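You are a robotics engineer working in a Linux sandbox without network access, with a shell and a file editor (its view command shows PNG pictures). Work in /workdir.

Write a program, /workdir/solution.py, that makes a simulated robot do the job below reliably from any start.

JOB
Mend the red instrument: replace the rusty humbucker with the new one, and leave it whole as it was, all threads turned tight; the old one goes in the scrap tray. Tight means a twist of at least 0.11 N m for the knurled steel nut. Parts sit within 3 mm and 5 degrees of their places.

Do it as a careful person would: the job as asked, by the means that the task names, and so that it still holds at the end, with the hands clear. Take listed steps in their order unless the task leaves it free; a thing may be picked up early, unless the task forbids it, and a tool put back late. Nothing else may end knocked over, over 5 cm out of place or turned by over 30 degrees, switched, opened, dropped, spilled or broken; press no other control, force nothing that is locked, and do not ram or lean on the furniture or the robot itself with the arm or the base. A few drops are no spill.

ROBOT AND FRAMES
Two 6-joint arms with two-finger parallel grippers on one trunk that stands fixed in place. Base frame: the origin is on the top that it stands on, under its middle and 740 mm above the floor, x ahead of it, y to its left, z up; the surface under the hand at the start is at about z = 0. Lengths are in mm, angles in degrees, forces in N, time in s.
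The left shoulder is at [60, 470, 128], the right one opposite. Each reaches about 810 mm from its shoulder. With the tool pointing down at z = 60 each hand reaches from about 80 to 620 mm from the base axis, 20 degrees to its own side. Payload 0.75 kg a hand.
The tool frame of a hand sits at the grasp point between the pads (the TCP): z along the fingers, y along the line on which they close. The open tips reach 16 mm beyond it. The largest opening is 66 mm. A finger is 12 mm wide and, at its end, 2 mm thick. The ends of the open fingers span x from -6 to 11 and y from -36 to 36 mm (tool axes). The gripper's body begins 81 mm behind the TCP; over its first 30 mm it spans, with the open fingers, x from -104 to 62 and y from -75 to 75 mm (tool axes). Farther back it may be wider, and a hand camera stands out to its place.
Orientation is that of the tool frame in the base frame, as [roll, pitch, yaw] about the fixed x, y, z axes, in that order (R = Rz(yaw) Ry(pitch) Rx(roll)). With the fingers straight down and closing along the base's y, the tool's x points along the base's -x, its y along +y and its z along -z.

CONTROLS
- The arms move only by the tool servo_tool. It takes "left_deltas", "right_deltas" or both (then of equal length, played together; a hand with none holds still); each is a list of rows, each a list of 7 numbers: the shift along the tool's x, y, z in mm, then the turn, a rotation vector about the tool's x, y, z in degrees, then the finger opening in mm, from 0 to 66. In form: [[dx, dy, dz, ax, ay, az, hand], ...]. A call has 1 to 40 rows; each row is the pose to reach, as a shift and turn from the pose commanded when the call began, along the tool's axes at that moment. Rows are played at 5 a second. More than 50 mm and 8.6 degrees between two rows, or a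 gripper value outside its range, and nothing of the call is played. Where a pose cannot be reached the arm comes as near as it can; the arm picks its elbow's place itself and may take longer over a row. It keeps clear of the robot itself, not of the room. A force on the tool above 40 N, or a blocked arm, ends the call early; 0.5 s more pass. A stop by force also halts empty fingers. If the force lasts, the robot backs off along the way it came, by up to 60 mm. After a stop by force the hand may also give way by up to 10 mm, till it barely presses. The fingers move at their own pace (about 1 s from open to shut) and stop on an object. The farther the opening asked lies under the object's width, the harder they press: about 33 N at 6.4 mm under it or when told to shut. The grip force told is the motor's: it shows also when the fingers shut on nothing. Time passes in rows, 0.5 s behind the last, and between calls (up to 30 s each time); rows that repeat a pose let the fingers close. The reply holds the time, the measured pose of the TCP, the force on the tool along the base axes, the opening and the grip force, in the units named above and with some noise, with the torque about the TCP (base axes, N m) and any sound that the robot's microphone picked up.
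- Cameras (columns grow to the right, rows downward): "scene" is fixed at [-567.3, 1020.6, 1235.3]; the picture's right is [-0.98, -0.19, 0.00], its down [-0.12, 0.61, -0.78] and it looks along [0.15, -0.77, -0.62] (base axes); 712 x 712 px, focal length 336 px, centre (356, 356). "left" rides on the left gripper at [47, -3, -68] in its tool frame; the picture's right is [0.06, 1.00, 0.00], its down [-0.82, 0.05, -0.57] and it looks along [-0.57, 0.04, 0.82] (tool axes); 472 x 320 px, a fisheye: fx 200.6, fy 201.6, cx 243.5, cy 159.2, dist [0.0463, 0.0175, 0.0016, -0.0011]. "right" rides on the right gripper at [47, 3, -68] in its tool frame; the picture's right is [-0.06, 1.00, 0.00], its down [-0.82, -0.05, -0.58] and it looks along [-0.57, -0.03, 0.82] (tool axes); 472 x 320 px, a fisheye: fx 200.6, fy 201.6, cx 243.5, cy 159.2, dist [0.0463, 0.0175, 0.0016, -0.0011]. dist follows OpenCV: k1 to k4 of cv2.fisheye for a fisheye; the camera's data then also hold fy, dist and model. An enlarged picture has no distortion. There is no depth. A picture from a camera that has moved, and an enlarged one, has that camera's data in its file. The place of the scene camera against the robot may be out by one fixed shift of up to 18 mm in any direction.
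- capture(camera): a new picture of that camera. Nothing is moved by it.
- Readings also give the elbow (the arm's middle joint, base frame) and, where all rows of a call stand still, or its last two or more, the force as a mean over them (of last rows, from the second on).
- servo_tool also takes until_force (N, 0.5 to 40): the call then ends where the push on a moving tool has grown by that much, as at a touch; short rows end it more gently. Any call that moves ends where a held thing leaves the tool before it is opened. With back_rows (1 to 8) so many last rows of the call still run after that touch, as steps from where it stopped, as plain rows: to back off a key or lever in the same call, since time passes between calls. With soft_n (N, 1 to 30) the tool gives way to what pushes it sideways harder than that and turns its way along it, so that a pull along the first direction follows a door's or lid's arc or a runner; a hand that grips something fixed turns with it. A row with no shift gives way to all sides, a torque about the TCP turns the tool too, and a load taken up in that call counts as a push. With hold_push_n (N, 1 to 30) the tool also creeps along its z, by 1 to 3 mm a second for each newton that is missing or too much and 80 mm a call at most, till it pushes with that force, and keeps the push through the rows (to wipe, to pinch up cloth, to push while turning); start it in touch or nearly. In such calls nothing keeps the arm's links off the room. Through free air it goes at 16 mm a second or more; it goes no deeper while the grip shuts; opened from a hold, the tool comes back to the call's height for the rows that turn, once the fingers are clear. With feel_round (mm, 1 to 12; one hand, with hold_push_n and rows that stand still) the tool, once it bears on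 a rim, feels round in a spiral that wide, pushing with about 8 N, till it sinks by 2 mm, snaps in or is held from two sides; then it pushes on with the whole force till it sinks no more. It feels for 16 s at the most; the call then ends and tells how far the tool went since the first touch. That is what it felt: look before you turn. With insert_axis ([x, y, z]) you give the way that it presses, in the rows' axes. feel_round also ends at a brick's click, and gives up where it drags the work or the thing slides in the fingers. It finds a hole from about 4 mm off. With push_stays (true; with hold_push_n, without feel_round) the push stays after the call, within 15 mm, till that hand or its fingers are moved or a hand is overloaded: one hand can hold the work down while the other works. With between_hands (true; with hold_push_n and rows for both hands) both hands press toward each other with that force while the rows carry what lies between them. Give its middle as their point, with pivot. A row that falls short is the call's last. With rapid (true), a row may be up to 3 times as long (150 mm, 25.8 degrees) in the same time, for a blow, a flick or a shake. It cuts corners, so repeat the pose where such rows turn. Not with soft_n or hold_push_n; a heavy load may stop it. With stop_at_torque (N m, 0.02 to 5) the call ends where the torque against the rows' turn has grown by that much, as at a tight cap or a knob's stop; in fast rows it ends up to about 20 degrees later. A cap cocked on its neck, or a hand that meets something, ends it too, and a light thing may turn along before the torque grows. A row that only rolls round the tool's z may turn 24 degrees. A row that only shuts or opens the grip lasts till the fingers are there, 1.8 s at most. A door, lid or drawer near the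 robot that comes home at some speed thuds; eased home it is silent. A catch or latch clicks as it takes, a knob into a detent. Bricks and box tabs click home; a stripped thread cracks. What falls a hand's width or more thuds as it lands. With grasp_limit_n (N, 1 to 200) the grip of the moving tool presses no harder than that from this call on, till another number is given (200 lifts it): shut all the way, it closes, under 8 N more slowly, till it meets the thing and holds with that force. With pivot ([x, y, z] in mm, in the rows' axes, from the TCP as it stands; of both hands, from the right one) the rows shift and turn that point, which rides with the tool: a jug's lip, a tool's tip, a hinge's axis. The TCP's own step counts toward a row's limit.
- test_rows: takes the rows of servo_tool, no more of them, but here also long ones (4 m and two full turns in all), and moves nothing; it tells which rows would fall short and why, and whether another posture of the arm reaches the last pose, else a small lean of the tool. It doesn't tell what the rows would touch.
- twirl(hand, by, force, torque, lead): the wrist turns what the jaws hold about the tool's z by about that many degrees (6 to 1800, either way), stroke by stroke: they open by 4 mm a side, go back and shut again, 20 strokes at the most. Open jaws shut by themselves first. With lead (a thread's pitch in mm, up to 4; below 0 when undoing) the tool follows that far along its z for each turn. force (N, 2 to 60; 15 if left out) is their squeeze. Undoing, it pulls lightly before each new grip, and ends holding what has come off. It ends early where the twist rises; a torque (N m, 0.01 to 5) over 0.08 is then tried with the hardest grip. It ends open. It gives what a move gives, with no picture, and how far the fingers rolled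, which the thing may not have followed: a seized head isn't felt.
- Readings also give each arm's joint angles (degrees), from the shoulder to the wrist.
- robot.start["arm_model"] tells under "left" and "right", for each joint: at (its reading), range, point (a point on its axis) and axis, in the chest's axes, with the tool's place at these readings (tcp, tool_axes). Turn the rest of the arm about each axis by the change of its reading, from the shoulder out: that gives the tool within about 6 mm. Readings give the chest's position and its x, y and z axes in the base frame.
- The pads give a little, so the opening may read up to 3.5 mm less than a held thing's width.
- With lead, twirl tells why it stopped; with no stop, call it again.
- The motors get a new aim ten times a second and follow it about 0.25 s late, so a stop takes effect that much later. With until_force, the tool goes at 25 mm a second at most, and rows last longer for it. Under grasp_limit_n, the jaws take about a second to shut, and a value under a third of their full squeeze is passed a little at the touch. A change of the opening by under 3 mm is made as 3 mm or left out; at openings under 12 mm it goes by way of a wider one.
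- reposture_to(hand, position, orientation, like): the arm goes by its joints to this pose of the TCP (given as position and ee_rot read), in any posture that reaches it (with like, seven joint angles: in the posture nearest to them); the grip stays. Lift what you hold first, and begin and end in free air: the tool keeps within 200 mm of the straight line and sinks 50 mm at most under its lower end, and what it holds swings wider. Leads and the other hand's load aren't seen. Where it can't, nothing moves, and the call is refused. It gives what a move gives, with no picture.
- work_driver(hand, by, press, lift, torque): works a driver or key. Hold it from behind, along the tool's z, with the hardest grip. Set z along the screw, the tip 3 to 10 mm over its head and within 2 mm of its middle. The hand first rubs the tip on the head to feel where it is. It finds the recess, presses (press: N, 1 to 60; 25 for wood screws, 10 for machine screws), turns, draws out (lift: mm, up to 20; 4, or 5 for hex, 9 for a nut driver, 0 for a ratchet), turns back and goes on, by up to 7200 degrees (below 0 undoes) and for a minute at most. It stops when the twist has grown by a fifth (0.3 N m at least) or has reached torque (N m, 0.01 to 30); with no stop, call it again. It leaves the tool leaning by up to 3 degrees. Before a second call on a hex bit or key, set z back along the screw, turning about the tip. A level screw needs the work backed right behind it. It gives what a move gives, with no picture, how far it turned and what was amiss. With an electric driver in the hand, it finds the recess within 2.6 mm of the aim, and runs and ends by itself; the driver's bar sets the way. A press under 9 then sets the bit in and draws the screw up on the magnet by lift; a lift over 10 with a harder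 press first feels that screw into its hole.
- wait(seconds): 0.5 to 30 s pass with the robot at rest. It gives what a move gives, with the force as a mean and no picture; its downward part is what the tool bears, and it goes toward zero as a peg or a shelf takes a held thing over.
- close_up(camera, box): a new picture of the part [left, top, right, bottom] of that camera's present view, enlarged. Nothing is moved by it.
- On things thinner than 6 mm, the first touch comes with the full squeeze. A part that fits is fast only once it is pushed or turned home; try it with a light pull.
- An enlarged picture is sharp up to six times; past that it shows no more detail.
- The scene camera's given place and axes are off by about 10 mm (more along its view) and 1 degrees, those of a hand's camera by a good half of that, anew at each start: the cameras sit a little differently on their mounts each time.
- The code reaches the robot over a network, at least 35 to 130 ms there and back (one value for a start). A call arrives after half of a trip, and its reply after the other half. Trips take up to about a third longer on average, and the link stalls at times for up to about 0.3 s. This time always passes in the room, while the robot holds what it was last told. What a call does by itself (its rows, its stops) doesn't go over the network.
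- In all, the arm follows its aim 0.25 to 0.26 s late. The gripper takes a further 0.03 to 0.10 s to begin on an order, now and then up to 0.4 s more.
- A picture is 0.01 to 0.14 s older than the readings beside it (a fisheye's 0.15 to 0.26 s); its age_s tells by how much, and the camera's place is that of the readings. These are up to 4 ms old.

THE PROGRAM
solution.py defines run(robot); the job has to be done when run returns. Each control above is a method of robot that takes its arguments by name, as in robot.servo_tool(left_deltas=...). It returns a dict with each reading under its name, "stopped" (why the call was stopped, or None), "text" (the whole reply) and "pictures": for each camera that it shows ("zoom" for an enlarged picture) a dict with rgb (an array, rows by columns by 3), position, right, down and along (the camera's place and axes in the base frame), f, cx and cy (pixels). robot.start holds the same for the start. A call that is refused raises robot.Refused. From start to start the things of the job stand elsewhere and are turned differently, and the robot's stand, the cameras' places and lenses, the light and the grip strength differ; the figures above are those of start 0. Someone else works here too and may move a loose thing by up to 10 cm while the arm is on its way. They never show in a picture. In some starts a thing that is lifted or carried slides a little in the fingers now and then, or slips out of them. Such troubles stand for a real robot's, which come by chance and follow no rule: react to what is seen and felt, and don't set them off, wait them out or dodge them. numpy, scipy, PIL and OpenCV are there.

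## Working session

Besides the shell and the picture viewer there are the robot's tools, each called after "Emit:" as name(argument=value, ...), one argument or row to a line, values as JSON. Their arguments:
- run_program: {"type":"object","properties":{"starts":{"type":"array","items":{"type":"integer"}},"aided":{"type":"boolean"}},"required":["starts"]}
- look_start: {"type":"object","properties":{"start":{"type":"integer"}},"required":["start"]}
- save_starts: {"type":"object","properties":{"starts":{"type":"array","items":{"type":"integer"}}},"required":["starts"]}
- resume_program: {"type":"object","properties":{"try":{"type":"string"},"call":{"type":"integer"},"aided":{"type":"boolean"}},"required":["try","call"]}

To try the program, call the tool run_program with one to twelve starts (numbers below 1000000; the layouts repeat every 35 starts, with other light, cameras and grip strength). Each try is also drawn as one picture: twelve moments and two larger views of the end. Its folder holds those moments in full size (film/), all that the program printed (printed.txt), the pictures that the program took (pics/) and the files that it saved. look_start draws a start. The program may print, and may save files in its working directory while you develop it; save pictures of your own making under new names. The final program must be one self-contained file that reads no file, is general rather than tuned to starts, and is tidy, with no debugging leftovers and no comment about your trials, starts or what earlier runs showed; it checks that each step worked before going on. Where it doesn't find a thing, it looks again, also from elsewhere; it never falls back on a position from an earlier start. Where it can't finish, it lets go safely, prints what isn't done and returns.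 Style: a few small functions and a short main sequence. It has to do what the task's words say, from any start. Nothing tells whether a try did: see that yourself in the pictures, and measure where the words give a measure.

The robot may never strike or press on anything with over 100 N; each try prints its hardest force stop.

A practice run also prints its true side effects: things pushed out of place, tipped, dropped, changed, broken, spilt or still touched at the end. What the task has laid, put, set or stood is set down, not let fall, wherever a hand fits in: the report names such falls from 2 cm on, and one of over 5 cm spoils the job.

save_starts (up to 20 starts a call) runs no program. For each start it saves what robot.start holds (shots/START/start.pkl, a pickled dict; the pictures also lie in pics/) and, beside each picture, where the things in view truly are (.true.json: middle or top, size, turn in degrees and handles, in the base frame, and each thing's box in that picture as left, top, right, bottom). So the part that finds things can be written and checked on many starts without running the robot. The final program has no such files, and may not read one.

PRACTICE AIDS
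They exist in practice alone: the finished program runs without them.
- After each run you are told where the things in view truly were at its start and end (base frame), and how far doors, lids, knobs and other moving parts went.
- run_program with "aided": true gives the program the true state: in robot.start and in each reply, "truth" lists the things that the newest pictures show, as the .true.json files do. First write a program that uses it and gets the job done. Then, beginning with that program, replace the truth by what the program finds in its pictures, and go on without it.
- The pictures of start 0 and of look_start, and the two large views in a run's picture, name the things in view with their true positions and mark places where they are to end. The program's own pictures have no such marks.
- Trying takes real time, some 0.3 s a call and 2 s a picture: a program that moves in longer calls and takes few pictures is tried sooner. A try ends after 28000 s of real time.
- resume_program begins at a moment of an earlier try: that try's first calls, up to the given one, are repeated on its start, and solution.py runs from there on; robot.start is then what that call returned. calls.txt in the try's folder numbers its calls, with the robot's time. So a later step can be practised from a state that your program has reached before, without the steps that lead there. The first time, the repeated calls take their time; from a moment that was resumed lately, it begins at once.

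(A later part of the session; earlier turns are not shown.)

```bash
cd /workdir && cat dev/e_job.py | sed -n 1,340p
```

```text
# ---------------------------------------------------------------- handling parts

TIGHT = 0.115                       # N m
NUT_GRIP = PLATE_TOP + 4.1          # the fingertips' height for turning a nut, well clear of the plate
FRICTION_TORQUE = 0.025             # what the turning wrist reads without a load
TURNS = (0, 50, -50, 100, -100, 150, -150)          # the headings in which a part may be set down


class Bench:
    """The two hands, the instrument's pose G, and the loose parts."""

    def __init__(self, robot):
        self.left, self.right = self.hands = [Hand(robot, side) for side in ("left", "right")]
        self.left.team = self.right.team = self.hands
        self.G, self.model = None, closed_model
        self.plate, self.rusty, self.new, self.tray = map(replace, (COVER, RUSTY, NEW, TRAY))
        self.clutter = covered([])                  # where unknown things stand on the mat
        self.barred = covered([])                   # where setting a part down has failed
        self.nuts, self.knobs = [replace(NUT) for _ in POSTS], [replace(KNOB) for _ in POSTS[:2]]

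    def fix(self, hand, views=None):
        return hand.fix(self.model, self.G, views)

    def hand_for(self, part):
        """The left hand, or the right one where the part lies too far for it; the other is kept away."""
        far = norm(part.pose[:2, 3] - self.left.pivots[1, :2]) > 560
        hand, other = self.hands[::-1] if far else self.hands
        rest(other)
        return hand

    def lying(self, but=None):
        """The parts that are known to lie somewhere."""
        parts = [self.plate, self.rusty, self.new, self.tray, *self.nuts, *self.knobs]
        return [part for part in parts if part.pose is not None and part not in (but, self.left.part, self.right.part)]

    def obstacles(self, but=None):
        return [*[part.outline() for part in self.lying(but) if part is not self.tray],
                *[apply(self.tray.pose, top) for top in TRAY_WALLS],
                *[apply(self.G, top) for top in (BODY, *SHAFTS, *FITTINGS)]]

    def floor(self):
        """A map of the height at which things come to rest."""
        return covered([apply(self.G, BODY)]) * BODY_TOP

    def search(self, hand, part):
        """Find a part from above, beginning where it was seen last."""
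        hunt = Hunt(self, part)
        if part is self.plate:                      # a loose plate may hide the cavity and the posts
            self.model = body_model
        hand.rise()
        here = [hand.pose] if hunt.last and norm(hand.pose[:2, 3] - hunt.near) < 90 else []
        for lookout in [*here, *lookouts(hand, hunt.near)]:
            hand.travel(lookout, None if hand.part else 66)
            views = hand.look_around()
            hunt.apart = 12 if self.fix(hand, views) else 30
            hunt.scan(hand, views)
            if hunt.score > SURE:
                break
        if hunt.found is None:
            raise Failed(f"the {part.name} is nowhere to be seen")
        part.leads = (*part.leads, hunt.found)
        reverse = part in self.nuts and hunt.found[:3, 2] @ part.pose[:3, 2] < 0    # a nut's two faces look alike
        part.pose = part.turned_over(hunt.found) if reverse else hunt.found

    def suits(self, hand, part, goal):
        """Whether the hand has room at this pose over the mat, and reaches a little beyond it."""
        points, need = apply(goal, hand_shape(30)), 4 + norm(lean_of(goal)) / 5    # a leaning hand is less exact
        crowded = at(self.clutter, points[points[:, 2] < 65]).any() or clearance(points, self.obstacles(part)) < need
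        return not crowded and hand.can_reach(shift(z=-15) @ goal)

    def bare_mat(self, hand, part, near):
        """Where the mat is seen to be bare, or to bear only this part; what else stands on it is noted as clutter."""
        views = hand.look_around()
        self.fix(hand, views)
        rgb, taken = top_view(views, 0), covered([*self.obstacles(part), self.tray.outline()])
        seen, hue = ~widened(~rgb.any(-1), 1), cv2.blur(rgb / (rgb.sum(-1, keepdims=True) + 1), (3, 3))
        bare = norm(hue - np.median(hue[seen & ~taken & near], axis=0), axis=-1) < 0.05
        if part is not hand.part:
            bare |= widened(shadow(apply(part.pose, part.hull), views[0].camera[:3, 3]), 4)
        self.clutter = np.where(seen, ~bare & ~taken, self.clutter)
        return seen & bare & ~taken

    def free_spot(self, hand, part, grasp):
        """A pose on the bare mat where a part that is held so can be set down, and then taken again."""
        wish = apply(self.G, (-120, 190, 0) if hand is self.left else (-140, -330, 0))[:2]
        detour = norm(GRID - wish, axis=-1) + 1.5 * np.maximum(180 - GRID[..., 0], 0)     # cramped near the trunk
        bare = covered([])
        for k, lookout in enumerate(lookouts(hand, wish)):
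            hand.travel(lookout)
            bare |= self.bare_mat(hand, part, detour < 150)
            places = clearings(bare, max(part.width + 16, 38), np.where(self.barred, np.inf, detour), 230)
            for (posture, onward), place, turn in product(righted(part, grasp)[:k + 1], places, TURNS):
                spot = shift(*place) @ spin(z=heading(self.G) + turn)
                if self.suits(hand, part, spot @ posture @ grasp) and self.suits(hand, part, spot @ onward):
                    return spot @ posture
        raise Failed("there is no free spot on the mat")

    def choose_grasp(self, hand, part):
        """The plainest grasp of a loose part that is in reach and has room for the fingers, with its opening."""
        def awkwardness(way):
            points = apply(way[2], hand_shape(part.width + 12))
            return way[0] + 4 * (part.round and at(self.clutter, points[abs(points[:, 2] - 45) < 20]).any())

        hull, obstacles = apply(part.pose, part.hull), self.obstacles(part)
        ways = sorted(grasps(part, max(hull[:, 2].min(), at(self.floor(), hull.mean(0)))), key=awkwardness)
        for need in (4.0, 1.0, -2.0):
            for _, lying, goal in ways:
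                for opening in part.span(inv(lying) @ goal) + np.array([12, 9]):
                    if clearance(apply(goal, hand_shape(opening)), obstacles) > need and hand.can_reach(goal):
                        part.pose = lying
                        return inv(lying) @ goal, opening
        return None

    def first_to_take(self, hand, part):
        """The part or, where it is hemmed in, a small one on the mat beside it; with the grasp and the opening."""
        beside = [other for other in self.lying(part) if other.round and other.pose[2, 3] < BODY_TOP / 2
                  and norm(offset(part.pose, other.pose)[:3]) < 40]
        for thing in [part, *beside]:
            if way := self.choose_grasp(hand, thing):
                return thing, *way
        raise Lost(f"the {part.name} lies out of the {hand.side} hand's reach")

    def approach(self, hand, part, grasp, opening):
        """Bring the open fingers round a part, looking again on the way."""
        depth = TIP - apply(inv(grasp), part.hull)[:, 2].min()
        for back, doubt in ((60, 9), (min(depth, 14) + 8, 3)):
            hand.travel(part.pose @ grasp @ shift(z=-back), opening)
            if part.pose[2, 3] + part.top > BODY_TOP:
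                self.fix(hand)
            seen = hand.see(part, part.pose, doubt)
            if seen is None:
                raise Lost(f"the {part.name} is not where it was")
            part.pose = seen
        hand.reach(part.pose @ grasp, (1.0, 1.5))

    def take(self, hand, part, grasp, opening):
        self.approach(hand, part, grasp, opening)
        excess = hand.grip(0) - part.span(grasp)
        held = inv(hand.pose) @ part.pose
        across = held[:3, abs(held[1, :3]).argmax()]
        skew, middle = swing(across * np.sign(across[1]), (0, 1, 0)), apply(held, part.middle)
        if not -2.5 < excess < 2.5 + norm(skew) / 8:
            raise Lost(f"the fingers missed the {part.name}")
        if excess < 1 and part is not self.plate:   # the fingers have centred it and lie flat on its flanks
            held = nudge(np.r_[0, -middle[1], 0, skew], middle) @ held
        hand.part, hand.held, part.leads = part, held, ()
        hand.move(shift(z=30) @ hand.pose, pace=3)
        if part is not self.plate:
            hand.see_held()
        if part in self.knobs:
            notice_bore(hand)
        if part is self.new and hand.holds_askew():
            notice_ears(hand)

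    def unscrew(self, hand, nut):
        """Turn a nut off its post, stroke by stroke, and lift it clear."""
        for height in (100, 72):
            hand.travel(nut.seat @ shift(z=height - 54) @ nut.grasp, 28)
            if not self.fix(hand):
                raise Failed("the instrument is not where it was")
        hand.reach(nut.seat @ shift(z=2) @ nut.grasp, (1, 1.5))
        home, loose = hand.joints[5], nut.pose[2, 3] > PLATE_TOP + 3     # then it may be off its thread already
        for stroke in range(12):
            hand.part = None
            regrip(hand, nut.seat[:2, 3], -165)
            if stroke or not loose:
                hand.roll(165, rise=0.9)
            hand.part, hand.held = nut, inv(nut.grasp)
            if (loose or stroke > 5) and hand.feel(shift(z=9) @ hand.pose, 12):
                hand.feel(shift(z=22) @ hand.pose, 12)
                hand.roll(home)
                return hand.see_held()
        hand.part = None
        raise Failed("the nut does not come off its thread")

    def pick_up(self, hand, part):
        """Take a part by its plain grasp; where it lies badly for that, first move it to a free spot."""
        if part is self.plate:
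            return self.take(hand, part, part.grasp, part.width + 14)
        if part in self.nuts and part.pose[2, 2] > 0 and norm(offset(part.seat, part.pose)[:3] * (1, 1, 0.3)) < 3.5:
            return self.unscrew(hand, part)
        for _ in range(6):
            thing, grasp, opening = self.first_to_take(hand, part)
            plain = norm(offset(grasp, part.grasp) * (1, 1, 0.4, 1, 1, 1)) < 1.5
            if thing is part and (plain or part is self.rusty):
                return self.take(hand, part, grasp, opening)
            spot = self.free_spot(hand, thing, grasp)
            self.take(hand, thing, grasp, opening)
            self.set_down(hand, spot)
        raise Lost(f"the {part.name} cannot be taken squarely")

    def release(self, hand):
        """Open the fingers and draw them back."""
        if hand.part:
            hand.part.pose = hand.pose @ hand.held
        hand.part = None
        if hand.opening < 10:
            hand.grip(min(hand.gap + 11, 66))
            back = -40 * hand.pose[:3, 2]
            if abs(hand.pose[2, 1]) > 0.77:         # the upper finger tips over what was set down on its edge
                back[2] = 2
            if raised(hand.pose)[2, 3] > hand.pose[2, 3] + 15:
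                with suppress(Blocked):
                    hand.move(shift(*back) @ hand.pose, pace=10)

    def set_down(self, hand, spot):
        part, goal = hand.part, spot @ inv(hand.held)
        hand.travel(shift(z=30) @ goal)
        if hand.feel(shift(z=-20) @ goal, 6) or offset(goal, hand.pose)[2] > 15:
            self.barred |= norm(GRID - spot[:2, 3], axis=-1) < 40
            raise Blocked(f"the {part.name} cannot be set down there")
        self.release(hand)
        seen = hand.see(part, part.settled(part.pose), 4 + slant(part.pose) / 6)
        if seen is None or slant(seen) > 15:
            raise Lost(f"the {part.name} does not lie as it was set down")
        part.pose = seen

    def handle(self, hand, part, deliver, delivered=lambda: False):
        """Take a part and deliver it; whenever it gets away, find it and begin again."""
        for attempt in range(6):
            try:
                if hand.part is part:
                    hand.rise()
                    if part not in (self.plate, self.rusty) and hand.holds_askew():
                        self.set_down(hand, self.free_spot(hand, part, inv(hand.held)))
                elif attempt:
                    self.release(hand)
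                    self.search(hand, part)
                    if delivered():
                        return
                    if part.round and self.hand_for(part) is not hand:
                        break
                if hand.part is not part:
                    self.pick_up(hand, part)
                return deliver()
            except (Lost, Blocked) as trouble:
                print("Trying again:", trouble)
        raise Lost(f"the {hand.side} hand does not get hold of the {part.name}")

    def check_seated(self, hand, part):
        for doubt in (2, 4):
            seen = hand.see(part, part.seat, doubt)
            miss = np.inf if seen is None else abs(offset(part.seat, seen)[:3]) / (3, 3, part.slack)
            if np.max(miss) < 1:
                part.pose = seen
                return
            hand.move(shift(z=25) @ hand.pose)
            self.fix(hand)
        raise Lost(f"the {part.name} does not sit in its place")

    def lay_out(self, G):
        """Note where the instrument stands, with each of its parts in place."""
        self.G = G
        seats = [np.eye(4), PICKUP_SEAT, *[shift(*post, PLATE_TOP) for post in POSTS],
                 *[shift(*post, KNOB_SEAT) for post in POSTS[:2]]]
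        for part, seat in zip([self.plate, self.rusty, *self.nuts, *self.knobs], seats):
            part.pose = part.seat = G @ seat
        self.new.seat = self.rusty.seat


class Hunt:
    """The search for one part: where it is likely to lie, and the best match so far."""

    def __init__(self, bench, part):
        self.part, self.last = part, [] if part.pose is None else [part.pose]
        self.near = apply(part.pose, part.middle)[:2] if self.last else np.array([260, -260])
        self.others = [other for other in bench.lying(part) if other not in (bench.plate, bench.tray)]
        self.floor, self.fitted = bench.floor(), covered([apply(bench.G, top) for top in FITTINGS])
        self.chance = 1 / (1 + (norm(GRID - self.near, axis=-1) / 120) ** 2) if self.last else self.floor == 0
        self.score, self.found = 0.6 * SURE, None
        self.apart = 12                             # a match nearer than this to a like part is that part

    def merit(self, match):
        part, M = self.part, match.pose
        if any(other.model is part.model and part.distance(other.pose, M) < self.apart for other in self.others):
            return 0
        middle, aslant = apply(M, part.middle), ramp(slant(M), 6, 14)
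        misled = sum(part.distance(lead, M) < 9 and lead[:3, 2] @ M[:3, 2] > 0.8 for lead in part.leads)
        return match.evidence * at(self.chance, middle) ** 0.15 - 0.5 * (misled + aslant) - at(self.fitted, middle)

    def scan(self, hand, views):
        """Take a close look at each of the likely places in these views."""
        part, height = self.part, self.floor + 0.7 * np.ptp(self.part.hull[:, 2])
        taken = self.fitted | covered([other.outline() for other in self.others])
        allowed = self.chance * ~taken * View(hand.lens, hand.pose @ hand.eye).shows(relief(height))
        for M in self.last + [*likely_places(top_view(views, height), part, allowed, 10)]:
            for _ in range(2):                      # once more from a promising match, which may be a mirror image
                ways = postures(part, M, at(self.floor, apply(M, part.middle)))
                match = max(hand.match(part, ways, 8, 10 if self.last else 3), key=self.merit)
                if self.merit(match) <= self.score:
                    break
                self.score, M = self.merit(match), match.pose
                self.found = part.grounded(M, views[0].camera[:3, 3])
            if self.score > 1.2 * SURE:
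                return


@dataclass
class Insertion:
    """Lowering the held part onto its seat."""
    bench: Bench
    hand: Hand
    seat: np.ndarray
    entry: int                      # so far above the seat it is still free
    watcher: Hand = None            # the other hand, where that has to do the looking
    point: tuple = (0, 0, 0)        # the point of the part that is aimed

    def observe(self):
        if not self.watcher:
            self.bench.fix(self.hand)
        self.hand.see_held(self.watcher)

    def goal(self, height):
        return shift(z=height) @ self.seat @ inv(self.hand.held)

    def miss(self):
        return offset(self.seat @ shift(*self.point), self.hand.pose @ self.hand.held @ shift(*self.point))

    def seated(self):
        return norm(self.miss()[:2]) < 3 and self.miss()[2] < self.hand.part.slack

    def lower(self):
        """Aim, and go down step by step until the part is in or catches on a rim."""
        hand = self.hand
        for height, within in ((self.entry + 4, (1.5, 2.5)), (self.entry, (0.7, 1.5))):
            hand.reach(self.goal(height), within, apply(hand.held, self.point))
            self.observe()
        for height in range(self.entry - 7, 2, -7):
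            hand.home_in(self.goal(height), (0.9, 2), apply(hand.held, self.point))
            hand.see_held(self.watcher)
            if self.miss()[2] > height + 3.5 or norm(self.miss()[3:5]) > 4:
                return
        hand.feel(self.goal(-1), 8)

    def press_home(self, feel_round):
        """Press the part lightly onto its seat; True if it is then seen to be there."""
        upright = (self.hand.aim[:3, :3].T @ (0, 0, -1)).tolist()
        if feel_round and not self.seated():
```

```bash
cd /workdir && cat dev/e_job.py | sed -n 340,670p
```

```text
        if feel_round and not self.seated():
            self.hand.press(5, feel_round=3, insert_axis=upright)
        if not self.seated():
            return False
        self.hand.press(5, insert_axis=upright)
        self.hand.see_held(self.watcher)
        return self.seated()

    def run(self):
        hand = self.hand
        hand.travel(self.goal(self.entry + 22))
        self.observe()
        for attempt in range(4):
            if not self.watcher and hand.holds_askew():
                raise Blocked(f"the {hand.part.name} has turned in the fingers")
            self.lower()
            if self.press_home(feel_round=attempt > 0):
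                return
            hand.move(shift(z=self.entry + 6 - self.miss()[2]) @ hand.pose, pace=4)
            hand.see_held(self.watcher)
        raise Blocked(f"the {hand.part.name} does not go into its place")


def rest(hand):
    goal = down((300, 260 if hand.side == "left" else -280, 220))
    if norm(offset(hand.pose, goal)) > 30:
        hand.travel(goal)


def regrip(hand, axis, angle, ahead=0.0):
    """Turn the open fingers back to this wrist angle and shut them on the nut, so far ahead of the TCP."""
    for _ in range(3):
        for step, amount, slack in ((hand.grip, 28, 3.0), (hand.roll, angle, 1.3)):
            before = hand.joints
            step(amount)
            hand.sag[1:3] -= 0.5 * (hand.joints - before)[1:3]  # how the free arm creeps tells its sag
            goal = down((*axis, NUT_GRIP + TIP), heading(hand.pose)) @ shift(x=-ahead)
            miss = offset(hand.pose, goal)
            if norm(miss[:2]) > slack or not -slack < miss[2] < 1.5:
                hand.reach(goal, (1, 1.3))
        found = abs(hand.grip(0) - NUT.width) < 2.5
        if found and abs(offset(hand.pose, goal)[2]) < 1.7:
            return
    if not found:
        raise Lost("the nut is not on its post")


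def notice_bore(hand):
    """Tell the ends of a held knob apart: the rim of its bore is sharp, the reflections in its dome are blurred."""
    knob, M = hand.part, hand.pose @ hand.part.turned_over(hand.held)
    if unit(apply(inv(hand.held), hand.eye[:3, 3]) - knob.middle)[2] < 0.45:
        return
    view = hand.look(apply(M, knob.hull), 20, knob)
    M = knob.fit(view, M, (3,) * 6, 25).pose
    rings = view.colours(np.array([apply(M, circle(0, radius)[0]) for radius in np.arange(2.2, 4.8, 0.1)])).mean(-1)
    steps = abs(rings[2:] - rings[:-2])
    if np.median(steps.max(0) / (np.median(steps, 0) + 2)) > 3:
        hand.held = inv(hand.pose) @ M
        raise Blocked("the knob is upside down")


def notice_ears(hand):
    """Tell the faces of a humbucker that was taken on its side apart by its ears, now that they are seen close."""
    M = hand.pose @ hand.held
    supposed, reverse = hand.match(hand.part, [M, hand.part.turned_over(M)], 3, 5)
    if reverse.share > supposed.share + 0.1:
        hand.held = inv(hand.pose) @ reverse.pose
        raise Blocked("the humbucker faces the other way")


def tighten(hand, resists):
    """One stroke onward, in small steps once the nut resists; returns the twist that it took."""
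    twists, taken = [0.0], 0.0
    crept = slipped = 0                                         # how far the pads have rolled off the nut, and round it
    with suppress(Blocked):
        while hand.joints[5] > -153 and -3 < crept < 1 and slipped < 80 and taken < 1.6 * TIGHT:
            before, step = hand.pose, 4 if resists or max(twists[-4:]) > 0.06 else 12
            hand.roll(hand.joints[5] - step, rise=-step / 360)
            twists.append(hand.readings["wrist_torque"][2] - FRICTION_TORQUE)
            taken = max(taken, np.mean(twists[-2:]))
            crept += (inv(before) @ hand.pose)[0, 3] * (step == 4)
            slipped += step * (taken > TIGHT)
    return taken


def screw_down(hand, axis):
    """Turn a nut down its thread; returns the twist that it took in two strokes running."""
    for _ in range(5):
        regrip(hand, axis, 165)
        hand.roll(-165, rise=-0.9)
    twists = [0.0]
    while len(twists) < 9 and min(twists[-2:]) < 1.3 * TIGHT:
        regrip(hand, axis, 165, ahead=1.3)
        twists.append(tighten(hand, twists[-1] > TIGHT))
    return min(twists[-2:])


# ---------------------------------------------------------------- the steps of the job

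def calibrate_cameras(bench):
    for hand in bench.hands:
        rest(hand)
        for lean in (0, 20, -15):
            hand.move(hand.pose @ spin(y=-lean))
            if hand.calibrate():
                break
        else:
            raise Failed(f"the {hand.side} camera does not show the fingers")


def survey(hand, M):
    """The instrument's pose with its heading taken from a move along it, since the wrist may read degrees out."""
    ends = []
    for place in ((-90, 170, 170), (-90, 40, 150)):
        hand.travel(M @ down(place))
        if not hand.fix(closed_model, M):
            return None
        ends.append((hand.read[:3, 3], hand.pose[:3, 3]))
    (read, seen), (read_to, seen_to) = ends
    turn = np.degrees(np.angle(complex(*(read_to - read)[:2]) / complex(*(seen_to - seen)[:2])))
    correction = nudge(np.r_[(read_to - seen_to)[:2], 0, 0, 0, turn], seen_to)
    hand.error = offset(hand.read, correction @ hand.pose)
    return correction @ M


def find_instrument(bench):
    hand = bench.left
    for lookout in lookouts(hand, (360, 60)):
        hand.travel(lookout)
        views = hand.look_around()
        places = likely_places(top_view(views, PLATE_TOP), COVER, 1, 2)
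        M = next((M for M in places if hand.fix(closed_model, M, views)), None)
        if M is not None and (G := survey(hand, M)) is not None:
            return bench.lay_out(G)
    raise Failed("the red instrument is nowhere to be seen")


def find_supplies(bench):
    rest(bench.left)
    bench.search(bench.right, bench.tray)
    bench.search(bench.right, bench.new)


def take_off(bench, part):
    """Take a knob or a nut off its post and set it on the mat."""
    hand = bench.hand_for(part)
    spot = bench.free_spot(hand, part, part.grasp)

    def onto_mat():
        gone = at(bench.barred, spot[:3, 3]) or any(part.distance(spot, other.pose) < 35 for other in bench.lying())
        bench.set_down(hand, bench.free_spot(hand, part, part.grasp) if gone else spot)
    bench.handle(hand, part, onto_mat)


def pull_knob(bench, k):
    take_off(bench, bench.knobs[k])


def undo_nut(bench, k):
    take_off(bench, bench.nuts[k])


def lift_plate(bench):
    hand = bench.left

    def hold_aside():
        bench.model = open_model
        hand.travel(bench.G @ shift(-40, 210, 64) @ inv(hand.held))
    rest(bench.right)
    bench.handle(hand, bench.plate, hold_aside)


def scrap_rusty(bench):
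    hand, tray = bench.right, bench.tray

    def spot_in_tray():
        tray.pose[2, 3] = 0                         # one picture tells its depth poorly, but it stands on the mat
        turn = min(tray.turns, key=lambda turn: abs(wrap(heading(tray.pose) + turn + 90)))
        return tray.pose @ spin(z=turn) @ hand.part.laid(down((0, 0, 0)) @ hand.held, np.array([0, -12, 4]))

    def into_tray():
        for _ in range(4):
            hand.travel(raised(spot_in_tray() @ inv(hand.held)))
            expected, seen = tray.pose, hand.see(tray, tray.pose, 9)
            if seen is None:
                bench.search(hand, tray)
                continue
            tray.pose = seen
            if tray.distance(expected, seen) < 20:
                return bench.set_down(hand, spot_in_tray())
        raise Failed("the scrap tray does not stay put")

    def lies_in_tray():
        seen = hand.see(tray, tray.pose, 9)
        if seen is None or slant(bench.rusty.pose) > 10:
            return False
        hull = apply(bench.rusty.pose, bench.rusty.hull)
        return hull[:, 2].min() < 20 and abs(apply(inv(seen), hull.mean(0))[:2]).max() < 55
    bench.handle(hand, bench.rusty, into_tray, lies_in_tray)


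def fit_new(bench):
    hand = bench.right

    def into_cavity():
        Insertion(bench, hand, bench.new.seat, 17).run()
        bench.release(hand)
        bench.fix(hand)
        bench.check_seated(hand, bench.new)
    bench.handle(hand, bench.new, into_cavity)


def refit_plate(bench):
    hand, watcher = bench.left, bench.right
    for place in ((-126, -117, 170), (-110, -140, 190), (-140, -100, 160)):
        watcher.travel(bench.G @ down(place, 60), 66)
        watcher.anchor()
        if bench.fix(watcher):
            break
    else:
        raise Failed("the instrument is not where it was")
    bench.model = body_model

    def onto_posts():
        Insertion(bench, hand, bench.G, 29, watcher, (*POSTS[1], PLATE_TOP)).run()
        bench.release(hand)
        bench.check_seated(watcher, bench.plate)
    bench.handle(hand, bench.plate, onto_posts)
    bench.model = closed_model


def do_up_nut(bench, k):
    hand, nut = bench.hand_for(bench.nuts[k]), bench.nuts[k]

    def onto_thread():
        Insertion(bench, hand, shift(z=5) @ nut.seat, 20 if k < 2 else 8).run()
        *axis, height = (hand.pose @ hand.held)[:3, 3]
        home, hand.part, nut.pose = hand.joints[5], None, nut.seat
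        twist = screw_down(hand, axis) if height > PLATE_TOP + 2.3 else 0
        hand.anchor()
        if twist < TIGHT:
            hand.part, hand.held = nut, inv(nut.grasp)
            if hand.feel(shift(z=30) @ hand.pose, 12):
                hand.held = nut.turned_over(hand.held)
                raise Blocked("the nut does not take the thread, so it is upside down")
            bench.release(hand)
            raise Lost(f"the nut took a twist of only {twist:.2f} N m")
        bench.release(hand)
        hand.roll(home)
        bench.fix(hand)
        bench.check_seated(hand, nut)
    bench.handle(hand, nut, onto_thread)


def push_knob_on(bench, k):
    hand, knob = bench.hand_for(bench.knobs[k]), bench.knobs[k]
    knob.seat = shift(*bench.nuts[k].pose[:2, 3], KNOB_SEAT) @ spin(z=heading(bench.G))

    def onto_shaft():
        Insertion(bench, hand, shift(z=0.5) @ knob.seat, 15).run()
        bench.release(hand)
        bench.fix(hand)
        bench.check_seated(hand, knob)
        top = shift(*knob.pose[:2, 3], KNOB_SEAT + knob.top) @ down((2.5, 0, TIP), heading(bench.G))
        for force in (23, 28, 30):
            hand.move(shift(z=12) @ top, 6)
            hand.reach(shift(z=4) @ top, (1, 2))
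            hand.feel(shift(z=-3) @ top, 6)
            snapped = "heard" in hand.press(force, 2)["text"]
            hand.move(shift(z=25) @ top, pace=10)
            if snapped:
                hand.grip(30)
                bench.fix(hand)
                return bench.check_seated(hand, knob)
        raise Failed("the knob does not snap home")
    bench.handle(hand, knob, onto_shaft)


def clear_hands(bench):
    for hand in bench.hands:
        rest(hand)


STEPS = [("calibrate the hands' cameras", calibrate_cameras),
         ("find the instrument", find_instrument),
         ("find the scrap tray and the new humbucker", find_supplies),
         *[(f"pull knob {k + 1} off", pull_knob, k) for k in range(2)],
         *[(f"undo nut {k + 1}", undo_nut, k) for k in range(3)],
         ("lift the scratch plate", lift_plate),
         ("lay the rusty humbucker in the scrap tray", scrap_rusty),
         ("set the new humbucker in", fit_new),
         ("put the scratch plate back", refit_plate),
         *[(f"do nut {k + 1} up tight", do_up_nut, k) for k in range(3)],
         *[(f"push knob {k + 1} on", push_knob_on, k) for k in range(2)],
         ("clear the hands", clear_hands)]


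def carry_out(bench, step, *arguments):
    """Do a step; begin it again if a hand meets something or loses its load on the way."""
    for _ in range(2):
        try:
            return step(bench, *arguments)
        except (Lost, Blocked) as trouble:
            print("Beginning the step again:", trouble)
    step(bench, *arguments)


def let_go(bench, hand):
    """Lower what the hand holds until it rests, open the fingers and draw back."""
    with suppress(Failed, hand.robot.Refused):
        if hand.part:
            height = apply(hand.pose @ hand.held, hand.part.hull)[:, 2].min()
            hand.feel(shift(z=-height - 10) @ hand.pose, 8)
    with suppress(Failed, hand.robot.Refused):
        bench.release(hand)
        hand.rise()


def run(robot):
    bench = Bench(robot)
    for k, (_, *step) in enumerate(STEPS):
        try:
            carry_out(bench, *step)
        except Exception as trouble:                # whatever it is, the hands must not stay on the work
            for hand in bench.hands:
                let_go(bench, hand)
            print(f"Stopped: {trouble}. Not done:", "; ".join(name for name, *_ in STEPS[k:]))
            return
    print("The humbucker is replaced and the instrument is whole again.")
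```

```bash
cd /workdir && cat dev/b_hand.py; cat build.sh final.sh
```

```text
# ---------------------------------------------------------------- the hands

TIP = 16.0                                          # fingertips beyond the TCP
CLEAR = 120.0                                       # the fingertips' height for travel
FINGER = np.array([[11.74, 10.53, -4], [7.7, 1.47, 16.6], [7.84, -0.06, 16],
                   [-1.97, -0.12, 15.9], [-9.25, 1.9, -4]])   # as the hand's camera sees it
KNUCKLE = box((-30, 17), (6, 80), (-38,))
FRICTION = np.array([0.11, 0.78, 0.42, 0.15, 0.22, 0.17])     # how far it holds each joint back
JOINTS = [0, 1, 3, 4, 5, 6]
SURE = 3.2                                          # so much evidence does not come by chance


def both_sides(points, gap):
    points = points + (0, gap / 2, 0)
    return points, (points * (1, -1, 1))[::-1]


def fingers_model(eye, view):
    return [(*polyline(line, 0.8, closed=False, trim=0.6), dark_tone) for line in both_sides(FINGER, view.gap)]


def hand_shape(gap):
    """Points on the fingers' flanks, the gripper's body and the camera, in the tool frame."""
    flank = [box((-2 - 0.37 * h, 7.8 + 0.19 * h), (0, 2 + 0.44 * h), (TIP - h,)) for h in range(0, 80, 4)]
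    body = box(np.linspace(-104, 62, 7), np.linspace(-75, 75, 7), (-81, -111, -141))
    camera = box((55,), (-15, 15), (-62,))
    return np.concatenate([*both_sides(np.concatenate(flank), gap), body, camera])


class Arm:
    """One arm, with the sag and friction of its joints allowed for."""

    part = held = None                                         # what it holds, and where in the tool frame

    def __init__(self, robot, side):
        self.robot, self.side, self.team = robot, side, [self]
        start = robot.start
        arm = start["arm_model"][side]
        chest = pose(np.array(start["chest axes"]).T, start["chest position"])
        self.tool = chest @ pose(Rotation.from_matrix(np.array(arm["tool_axes"]).T).as_matrix(), arm["tcp"])
        axes = unit(np.array(arm["axis"])[JOINTS]) @ chest[:3, :3].T
        self.sense = np.r_[np.ones(5), -np.sign(axes[5] @ self.tool[:3, 2])]    # both wrists undo as they count up
        self.axes, self.rest = axes * self.sense[:, None], np.array(arm["at"])[JOINTS] * self.sense
        self.limits = np.array(arm["range"])[JOINTS]
        self.pivots = apply(chest, arm["point"])[JOINTS]
        self.note(start)
        self.error = np.zeros(6)                               # true pose minus reading
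        self.doubt = 1.0                                       # about that: 0 just after a fix, 1 with none
        self.aim, self.opening = self.read, 66.0               # as commanded last
        self.sag = np.array([0, -0.5, 0, 0, 0, 0.0])           # how far weight holds each joint back
        self.friction, self.tuned_at = FRICTION, np.full(6, np.inf)

    def note(self, reply):
        self.readings = {name.removeprefix(self.side + "_"): value for name, value in reply.items()}
        turn = Rotation.from_euler("xyz", self.readings["ee_rot"], degrees=True)
        self.read = pose(turn.as_matrix(), self.readings["position"])
        self.joints = np.array(self.readings["joint angles"])[JOINTS] * self.sense
        self.gap = self.readings["finger_gap"]

    def call(self, control, **arguments):
        reply = control(**arguments)
        for arm in self.team:
            arm.note(reply)
        return reply

    @property
    def pose(self):
        return moved(self.read, self.error)

    def reading_for(self, goal):
        return pose(spin(*-self.error[3:])[:3, :3] @ goal[:3, :3], goal[:3, 3] - self.error[:3])

    def forward(self, q):
        """Tool pose and Jacobian at the joint angles q."""
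        M, axes, pivots = np.eye(4), [], []
        for axis, pivot, angle in zip(self.axes, self.pivots, q - self.rest):
            axes.append(M[:3, :3] @ axis)
            pivots.append(apply(M, pivot))
            M = M @ nudge(np.r_[0, 0, 0, axis * angle], pivot)
        M = M @ self.tool
        return M, np.r_[np.radians(np.cross(axes, M[:3, 3] - pivots)).T, np.transpose(axes)]

    def solve(self, read, q=None, margin=0.0):
        """Joint angles that give this reading, or None where it is out of reach."""
        q = np.array(self.joints if q is None else q, float)
        for _ in range(40):
            q[2] = max(q[2], 13)                               # a straight elbow could bend either way
            M, J = self.forward(q)
            step = np.linalg.lstsq(J, offset(M, read), rcond=1e-6)[0]
            q += step / max(1, abs(step).max() / 12)
            if abs(step).max() < 1e-3:
                q[5] = wrap(q[5])
                return q if ((q > self.limits[:, 0] + margin) & (q < self.limits[:, 1] - margin)).all() else None
        return None

    def rows(self, aims):
        return {f"{self.side}_deltas": [[*map(float, (*M[:3, 3], *rotvec(M), self.opening))]
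                                        for M in inv(self.aim) @ np.array(aims)]}

    def can_reach(self, goal):
        """Whether the arm gets to the goal from above, clear of the robot's own body."""
        way = [self.reading_for(M) for M in (shift(x=-8) @ raised(goal), goal @ shift(z=-60), goal @ shift(z=4))]
        return all(self.solve(M, margin=6) is not None for M in way) and self.can_play(way)

    def can_play(self, aims):
        return "every row is in reach" in self.robot.test_rows(**self.rows(aims))["text"]

    def play(self, aims, opening=None, **options):
        """Command these poses, one a row; returns the reply."""
        self.opening = self.opening if opening is None else opening
        before, way = self.read, offset(self.aim, aims[0])
        n = int(max(norm(way[:3]) / 40, norm(way[3:]) / 7)) + 1
        lead_in = [moved(self.aim, way * k / n) for k in range(1, n)]
        reply = self.call(self.robot.servo_tool, **self.rows(lead_in + aims), **options)
        self.aim, way = aims[-1], offset(before, self.read)
        self.doubt = min(1.0, self.doubt + norm(way[:3]) / 300 + norm(way[3:]) / 900)
        short = "out of reach" in reply["text"] and norm(offset(self.read, self.aim))
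        if reply["stopped"] or short or "hold_push_n" in options:
            self.anchor()
        if self.part and self.gap < self.part.span(inv(self.held)) - 2.5:
            lost, self.part = self.part, None
            lost.pose = self.pose @ self.held
            raise Lost(f"the {lost.name} slipped out of the fingers")
        if short > 15 and not reply["stopped"]:
            raise Blocked(f"the {self.side} hand fell short of its goal")
        if reply["stopped"] and not options:
            raise Blocked(f"the {self.side} hand met something on its way")
        return reply

    def strain(self):
        """The joint angles, and how far the command pulls at each joint beyond its weight."""
        q, aimed = self.solve(self.read), self.solve(self.aim)
        return (self.joints, np.zeros(6)) if q is None or aimed is None else (q, aimed - q - self.sag)

    def relaxed(self):
        """A command that holds the arm where it is, with no joint about to slip."""
        q, strain = self.strain()
        return self.forward(q + self.sag + strain.clip(-0.3 * self.friction, 0.3 * self.friction))[0]

    def anchor(self, q=None):
        """Command afresh, by the joints, the pose that leaves the arm free of strain: where it is, or at q."""
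        q = self.strain()[0] if q is None else q
        self.aim = self.forward(q + self.sag)[0]
        angles = Rotation.from_matrix(self.aim[:3, :3]).as_euler("xyz", degrees=True)
        try:
            self.call(self.robot.reposture_to, hand=self.side, position=self.aim[:3, 3].tolist(),
                      orientation=angles.tolist(), like=np.insert(q * self.sense, 2, 0).tolist())
        except self.robot.Refused:
            self.aim, self.tuned_at = self.read, np.full(6, np.inf)    # only a guess, until it is tuned again

    def tune(self):
        """In free air: swing each joint to and fro to learn its sag and friction in this posture."""
        self.anchor()
        q, sway, lags = self.strain()[0] + self.sag, (3 * FRICTION + 2) * (1, -1, 1, 1, 1, 1), []
        if not self.can_play([self.forward(q + sway)[0]]):
            return
        for steps in 2 * [(0.3, 0.6, 1, 1), (0.7, 0.4, 0, 0)]:
            self.play([self.forward(q + k * sway)[0] for k in steps])
            lags.append(self.strain()[1] + self.sag)
        felt = (np.mean(lags[::2], 0) - np.mean(lags[1::2], 0)) / 2 * np.sign(sway)
        self.friction = np.clip((FRICTION + 2 * felt) / 3, 0.8 * FRICTION, 1.6 * FRICTION)
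        self.sag, self.tuned_at = np.mean(lags, 0), q

    def move(self, goal, opening=None, pace=30.0, insist=False, **options):
        """One straight move; False if it ended at a touch."""
        target, friction = self.reading_for(goal), self.friction
        way = offset(self.read, target)
        (q0, strain), q1 = self.strain(), self.solve(target)
        near = self.solve(moved(target, -way * min(1, 8 / (norm(way) + 1e-9))), q1)
        if q1 is None or near is None:
            raise Blocked(f"the {self.side} hand cannot reach {goal[:3, 3].round()}")
        if abs(q1[5] - q0[5]) > 120:
            self.roll(q1[5])
            return self.move(goal, opening, pace, **options)
        sense = np.sign(q1 - near) * (abs(q1 - near) > friction / 4)
        lead = np.where(sense, sense * np.clip(sense * strain * insist, friction, 1.6 * friction),
                        strain.clip(-0.3 * friction, 0.3 * friction))
        end = self.forward(q1 + self.sag + lead)[0]
        first = moved(self.read, offset(target, end)) if norm(way[:3]) < 60 else self.aim
        way = offset(first, end)
        n = int(np.ceil(max(norm(way[:3]) / pace, norm(way[3:]) / 6, 1)))
        aims = [moved(first, way * min(k / n, 1)) for k in range(n + 2)]
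        for k in range(0, len(aims), 34):
            if self.play(aims[k:k + 34], opening, **options)["stopped"]:
                return False
        if not options:
            q = self.strain()[0]
            self.sag += 0.3 * (sense * (q - q0) > 2 * friction) * np.clip(q1 - q, -friction, friction)
        return True

    def feel(self, goal, force):
        """Move slowly toward the goal; False if something stands in the way, and not just friction."""
        stuck = 0
        for _ in range(6):
            before = self.pose
            if self.move(goal, pace=4, until_force=force + 4 * stuck):
                return True
            stuck = stuck + 1 if norm(offset(before, self.pose)[:3]) < 2 else 0
            if stuck == 2:
                break
        return False

    def reach(self, goal, within, point=(0, 0, TIP)):
        """Move gently to the goal, and then exactly."""
        def far():
            return norm(offset(self.pose, goal)[:3]) > 5
        if far() and not self.feel(goal, 14) and far():
            raise Blocked(f"the {self.side} hand met something on its way")
        self.home_in(goal, within, point)

    def home_in(self, goal, within, point):
        """Correct until a point of the tool lies within (sideways, height) of its goal, or bears on something."""
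        for _ in range(12):
            miss = offset(self.pose @ shift(*point), goal @ shift(*point))
            level = norm(miss[3:]) < 1.2
            arrived = level and norm(miss[:2]) < within[0] and abs(miss[2]) < within[1]
            if arrived or norm(self.readings["ft_force"]) > 20:
                return
            J = self.forward(self.joints)[1]
            J_point = J + np.r_[np.radians(np.cross(J[3:].T, self.pose[:3, :3] @ point)).T, 0 * J[3:]]
            across = abs(unit(J[:3, 0]) @ miss[:3])
            used = np.ones(6)
            if level and norm(miss) < 5:            # joints move in jerks: leave alone those that are right
                used[1] = abs(np.linalg.solve(J_point, miss)[1]) > 0.4
                if across < 0.5 * within[0]:
                    used[[0, 3, 5]] = 0
                elif norm(miss[:2]) ** 2 - across ** 2 < (0.5 * within[0]) ** 2 and abs(miss[2]) < within[1]:
                    used[[1, 2, 4]] = 0
            weights = np.array([1, 1, 1, 0.3, 0.3, 0.3])
            dq = np.linalg.lstsq(J_point * used * weights[:, None], miss * weights, rcond=1e-6)[0]
            self.move(moved(self.pose, J @ dq), pace=4, insist=True)

    def travel(self, goal, opening=None):
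        """Go to a pose by way of the free air over everything on the bench."""
        if norm(offset(self.pose, goal) * (1, 1, 0, 1, 1, 1)) > 20:
            self.rise()
            self.bend_elbow()
            self.move(raised(goal), opening)
            if abs(self.joints - self.tuned_at)[1:3].max() > 30 and self.pose[0, 3] > 220:
                self.tune()
        self.move(goal, opening, pace=15)

    def bend_elbow(self):
        """A straight elbow may fold the wrong way; with the wrist at its stop, only the right way is open."""
        for _ in range(3):
            if (bend := 24 - self.joints[2]) > 4:
                q = self.joints + bend * np.array([0, -0.51, 1, 0, 0, 0])
                self.anchor(np.r_[q[:4], self.limits[4, 1] - 2, q[5]])

    def rise(self):
        """Go straight up to the height for travel, or as far as the arm reaches."""
        for lift in np.arange(raised(self.pose)[2, 3] - self.pose[2, 3], 5, -8):
            if self.solve(self.reading_for(shift(z=lift) @ self.pose)) is not None:
                return self.move(shift(z=lift) @ self.pose, pace=15)

    def press(self, force, seconds=1.0, **options):
        """Bear down with this force."""
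        return self.play([self.aim] * round(5 * seconds), hold_push_n=force, **options)

    def grip(self, opening):
        self.play([self.relaxed()] * 2, opening)
        return self.gap

    def roll(self, to, rise=0.0):
        """Turn the last joint alone to this angle."""
        by, start = self.joints[5] - to, self.relaxed()
        n = max(int(np.ceil(abs(by) / 23)), 1)
        self.play([start @ shift(z=-rise * k / n) @ spin(z=by * k / n) for k in range(n + 1)])


def raised(M):
    """The tool pose M, lifted to the height for travel."""
    return shift(z=max(0.0, CLEAR - apply(M, (0, 0, TIP))[2])) @ M


class Hand(Arm):
    """An arm with its camera, by which it corrects its own pose and finds parts."""

    def __init__(self, robot, side):
        super().__init__(robot, side)
        self.lens = robot.start["pictures"][side]
        self.mount = inv(self.read) @ camera_pose(self.lens)   # the camera as the robot reports it
        self.eye = self.mount                                  # the camera as it really sits

    def picture(self, low, high, subject=None):
        """A sharp picture of this part of the view, with the fingers and their load masked."""
        pic = self.robot.close_up(camera=self.side, box=[int(v) for v in (*low, *high)])["pictures"]["zoom"]
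        self.read = camera_pose(pic) @ inv(self.mount)
        view = View(pic, self.pose @ self.eye)
        view.gap = self.gap
        for finger in both_sides(np.r_[FINGER, KNUCKLE], self.gap):
            view.hide(apply(self.pose, finger))
        if self.part and self.part is not subject:
            view.hide(apply(self.pose @ self.held, self.part.hull))
        return view

    def look(self, points, margin, subject=None):
        uv = pixels(self.lens, apply(inv(self.pose @ self.eye), points))
        size = np.array(self.lens["rgb"].shape[1::-1])
        middle = np.clip((uv.min(0) + uv.max(0)) / 2, 50, size - 50)
        half = np.minimum(np.minimum(middle, size - middle), np.clip(np.ptp(uv, axis=0).max() / 2 + margin, 30, 130))
        return self.picture(middle - half, middle + half, subject)

    def look_around(self):
        return [self.picture((left, 10), (left + 230, 240)) for left in (20, 225)]

    def calibrate(self):
        """Find how the camera really sits, from the fingers at two openings."""
        views = []
        for opening in (24.0, 66.0):
            self.grip(opening)
            views.append(self.look(apply(self.pose, np.concatenate(both_sides(FINGER, self.gap))), 30))
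            views[-1].camera = self.mount
            views[-1].hidden[:] = 0
        M, share, _ = fit(views, fingers_model, np.eye(4), self.mount[:3, 3], (6, 5, 6, 0.5, 0.5, 0.5), 80)
        if share > 0.7:
            self.eye = inv(M) @ self.mount
        return share > 0.7

    def fix(self, model, M, views=None):
        """Correct the hand's pose by pictures of a model that is known to stand at M."""
        views, tries = views or self.look_around(), []
        for doubt in sorted({min(self.doubt, 0.4), 1.0}):
            sigma = np.r_[[1 + 9 * doubt] * 3, [0.4 + 4 * doubt] * 3]
            tries.append(fit(views, model, M, self.pose[:3, 3], sigma, 12 + 70 * doubt, least=110))
            if tries[-1].share > 0.88:
                break
        best = max(tries, key=lambda found: found.share)
        correction = M @ inv(best.pose)
        size = norm(offset(self.pose, correction @ self.pose))
        if best.share < 0.68 or best.evidence < 3 + size / 6:    # a large correction needs more proof
            return False
        self.error, self.doubt = offset(self.read, correction @ self.pose), 0.0
        for view in views:
            view.camera = correction @ view.camera
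        return True

    def match(self, part, guesses, doubt, tilt):
        """Fit a part to one picture from each of these poses."""
        hull = np.concatenate([apply(M, part.hull) for M in guesses])
        distance = norm(hull.mean(0) - (self.pose @ self.eye)[:3, 3])
        view = self.look(hull, 8 + 400 * doubt / distance, part)
        sigma = (doubt, doubt, doubt, tilt, tilt, tilt if part.round else max(tilt, 1 + doubt))
        for M in guesses:
            yield part.fit(view, M, sigma, 12 + 3 * doubt * view.lens["f"] / distance)

    def see(self, part, M, doubt, tilt=3.0):
        """The pose of a part that lies within about doubt mm of M, or None."""
        [first] = self.match(part, [M], doubt, tilt)
        if first.evidence < SURE and doubt > 7:
            for other in self.match(part, around(M, 2 * doubt), doubt, tilt):
                if other.evidence > SURE:
                    return other.pose
        return first.pose if first.share > part.share else None

    def holds_askew(self):
        return norm(swing(self.held[:3, 2], inv(self.part.grasp)[:3, 2])) > 8

    def see_held(self, watcher=None):
        """Find again how the held part sits in the fingers."""
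        for doubt, tilt in ((2, 3), (6, 12), (10, 12))[:3 if watcher else 2]:
            seen = (watcher or self).see(self.part, self.pose @ self.held, doubt, tilt)
            if seen is not None:
                self.held = inv(self.pose) @ seen
                return True
        return False
#!/bin/bash
# build.sh [STOP step]
cd /workdir; cat dev/a_geo.py dev/b_hand.py dev/c_model.py dev/d_find.py dev/e_job.py dev/z_debug.py > solution.py
[ -n "$1" ] && echo "STOP = ('$1',)" >> solution.py
python3 -c "exec(open('solution.py').read())"
#!/bin/bash
cd /workdir; cat dev/a_geo.py dev/b_hand.py dev/c_model.py dev/d_find.py dev/e_job.py > solution.py
python3 -c "exec(open('solution.py').read())"
```

```bash
cd /workdir && export OMP_NUM_THREADS=1 && ./build.sh && time python3 q45.py "
def creamy(c):
    r, g, b = np.moveaxis(c + 1, -1, 0)
    return ramp(g / r, 0.66, 0.74) * ramp(g, 60, 90) * ramp(g / b, 0.82, 0.9)
def silver_tone(a, b):
    return light_tone(a, b) * ramp(a[..., 1] / (a[..., 0] + 1), 0.66, 0.76)
" 2>&1 | grep -v -i warn | cut -c1-200 | grep -E "closed|open|plate|body|\[\("; python3 q45.py "" 2>&1 | cut -c1-200 | grep -E "closed|open|plate|body"
```

```text
[(0, 0, 0), (0.17, -0.1, 0), (0.22, -0.14, 0), (-0.17, 0.1, 0), (0.12, 0.12, 0), (-0.12, -0.12, 0), (0.17, -0.1, 0.22), (-0.17, 0.1, -0.25)]
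('closed_model', 'left') 261 med [1.   1.   0.99 1.   1.   1.   1.   0.99] p10 [0.95 0.92 0.88 0.92 0.93 0.96 0.91 0.89]
('closed_model', 'right') 92 med [1.   0.94 0.9  1.   0.96 1.   0.94 1.  ] p10 [0.95 0.86 0.76 0.94 0.92 0.94 0.86 0.92]
('open_model', 'left') 2 med [0.69 0.69 0.69 0.71 0.7  0.69 0.72 0.7 ] p10 [0.64 0.63 0.64 0.67 0.66 0.64 0.67 0.65]
('open_model', 'right') 108 med [0.89 0.89 0.88 0.89 0.9  0.89 0.9  0.88] p10 [0.72 0.71 0.71 0.72 0.72 0.72 0.73 0.69]
('plate_model', 'left') 32 med [0.92 0.92 0.92 0.91 0.92 0.92 0.92 0.91] p10 [0.89 0.89 0.89 0.89 0.89 0.89 0.9  0.87]
('plate_model', 'right') 105 med [0.98 0.97 0.97 0.98 0.98 0.98 0.96 0.97] p10 [0.94 0.94 0.94 0.94 0.94 0.94 0.93 0.94]
('closed_model', 'left') 261 med [1.   0.79 0.55 0.99 0.99 1.   0.96 0.99] p10 [0.93 0.34 0.23 0.92 0.87 0.95 0.69 0.87]
('closed_model', 'right') 92 med [0.93 0.4  0.15 1.   0.6  1.   0.42 1.  ] p10 [0.82 0.   0.   0.94 0.21 0.94 0.   0.9 ]
('open_model', 'left') 2 med [0.69 0.55 0.55 0.71 0.7  0.69 0.72 0.7 ] p10 [0.64 0.52 0.52 0.67 0.66 0.64 0.67 0.65]
('open_model', 'right') 108 med [0.89 0.76 0.72 0.89 0.85 0.89 0.78 0.88] p10 [0.71 0.49 0.37 0.72 0.71 0.72 0.5  0.69]
('plate_model', 'left') 32 med [0.92 0.88 0.75 0.91 0.91 0.92 0.91 0.89] p10 [0.89 0.66 0.53 0.88 0.86 0.89 0.82 0.84]
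('plate_model', 'right') 105 med [0.98 0.94 0.88 0.98 0.96 0.98 0.94 0.97] p10 [0.94 0.89 0.31 0.94 0.93 0.94 0.91 0.93]
real	0m21.865s
user	0m36.508s
sys	0m6.041s
```

```bash
cd /workdir && export OMP_NUM_THREADS=1 && time python3 q42.py "
def like(rgb): return creamy(rgb)*ramp(rgb[...,1],130,190)
" 2>&1 | cut -c1-260 | tail -16
```

```text
numpy/lib/_function_base_impl.py:4671: RuntimeWarning: invalid value encountered in subtract
  diff_b_a = subtract(b, a)
177 [213. 198. 165.] [112. 123. 133.] [136.  40.  36.] [[13.0, 1.0], [127.0, 109.0], [119.0, 101.0]]
176 [215. 213. 185.] [0. 0. 0.] [132.  42.  38.] [[12.0, 1.0], [399.0, 101.0], [127.0, 109.0]]
175 [231. 231. 212.] [0. 0. 0.] [138.  57.  55.] [[11.0, 1.0], [109.0, 111.0], [254.0, 19.0]]
174 [240. 232. 200.] [0. 0. 0.] [152.  43.  39.] [[23.0, 1.0], [123.0, 99.0], [206.0, 171.0]]
173 [230. 224. 198.] [100.  88.  43.] [72. 43. 41.] [[16.0, 10.0], [457.0, 80.0], [130.0, 90.0]]
236 [255. 242. 194.] [0. 0. 0.] [175.  43.  33.] [[15.0, 10.0], [110.0, 90.0], [150.0, 150.0]]
28 [242. 227. 190.] [0. 0. 0.] [149.  44.  40.] [[5.0, 0.0], [118.0, 110.0], [298.0, 20.0]]
159 [237. 236. 208.] [0. 0. 0.] [138.  39.  37.] [[6.0, 1.0], [372.0, 99.0], [110.0, 101.0]]
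29 [176. 168. 144.] [ 93. 107. 122.] [109.  34.  30.] [[9.0, 0.0], [123.0, 110.0], [120.0, 100.0]]
123 [179. 169. 142.] [ 90. 103. 114.] [106.  29.  27.] [[5.0, 1.0], [119.0, 109.0], [202.0, 159.0]]
122 [170. 170. 155.] [ 83. 103. 122.] [104.  32.  31.] [[10.0, 0.0], [397.0, 100.0], [292.0, 90.0]]
104 [195. 181. 152.] [0. 0. 0.] [123.  32.  29.] [[23.0, 1.0], [487.0, 91.0], [123.0, 99.0]]
135 [[9.0, 16.0, 281.5399999999987, 415.0], [0.0, 5.800000000000068, 65.53999999999976, 91.0]] [('174', [[23.0, 1.0], [123.0, 99.0]]), ('156', [[415.0, 91.0], [14.0, 1.0]]), ('154', [[38.0, 20.0], [105.0, 110.0]]), ('104', [[23.0, 1.0], [487.0, 91.0]]), ('34',
g/r plate [0.91 0.93 0.98 1.13] g/b [1.   1.06 1.12 1.25] plate/mat [1.49 1.52  nan  nan]
real	1m53.572s
user	1m51.665s
sys	0m2.212s
```

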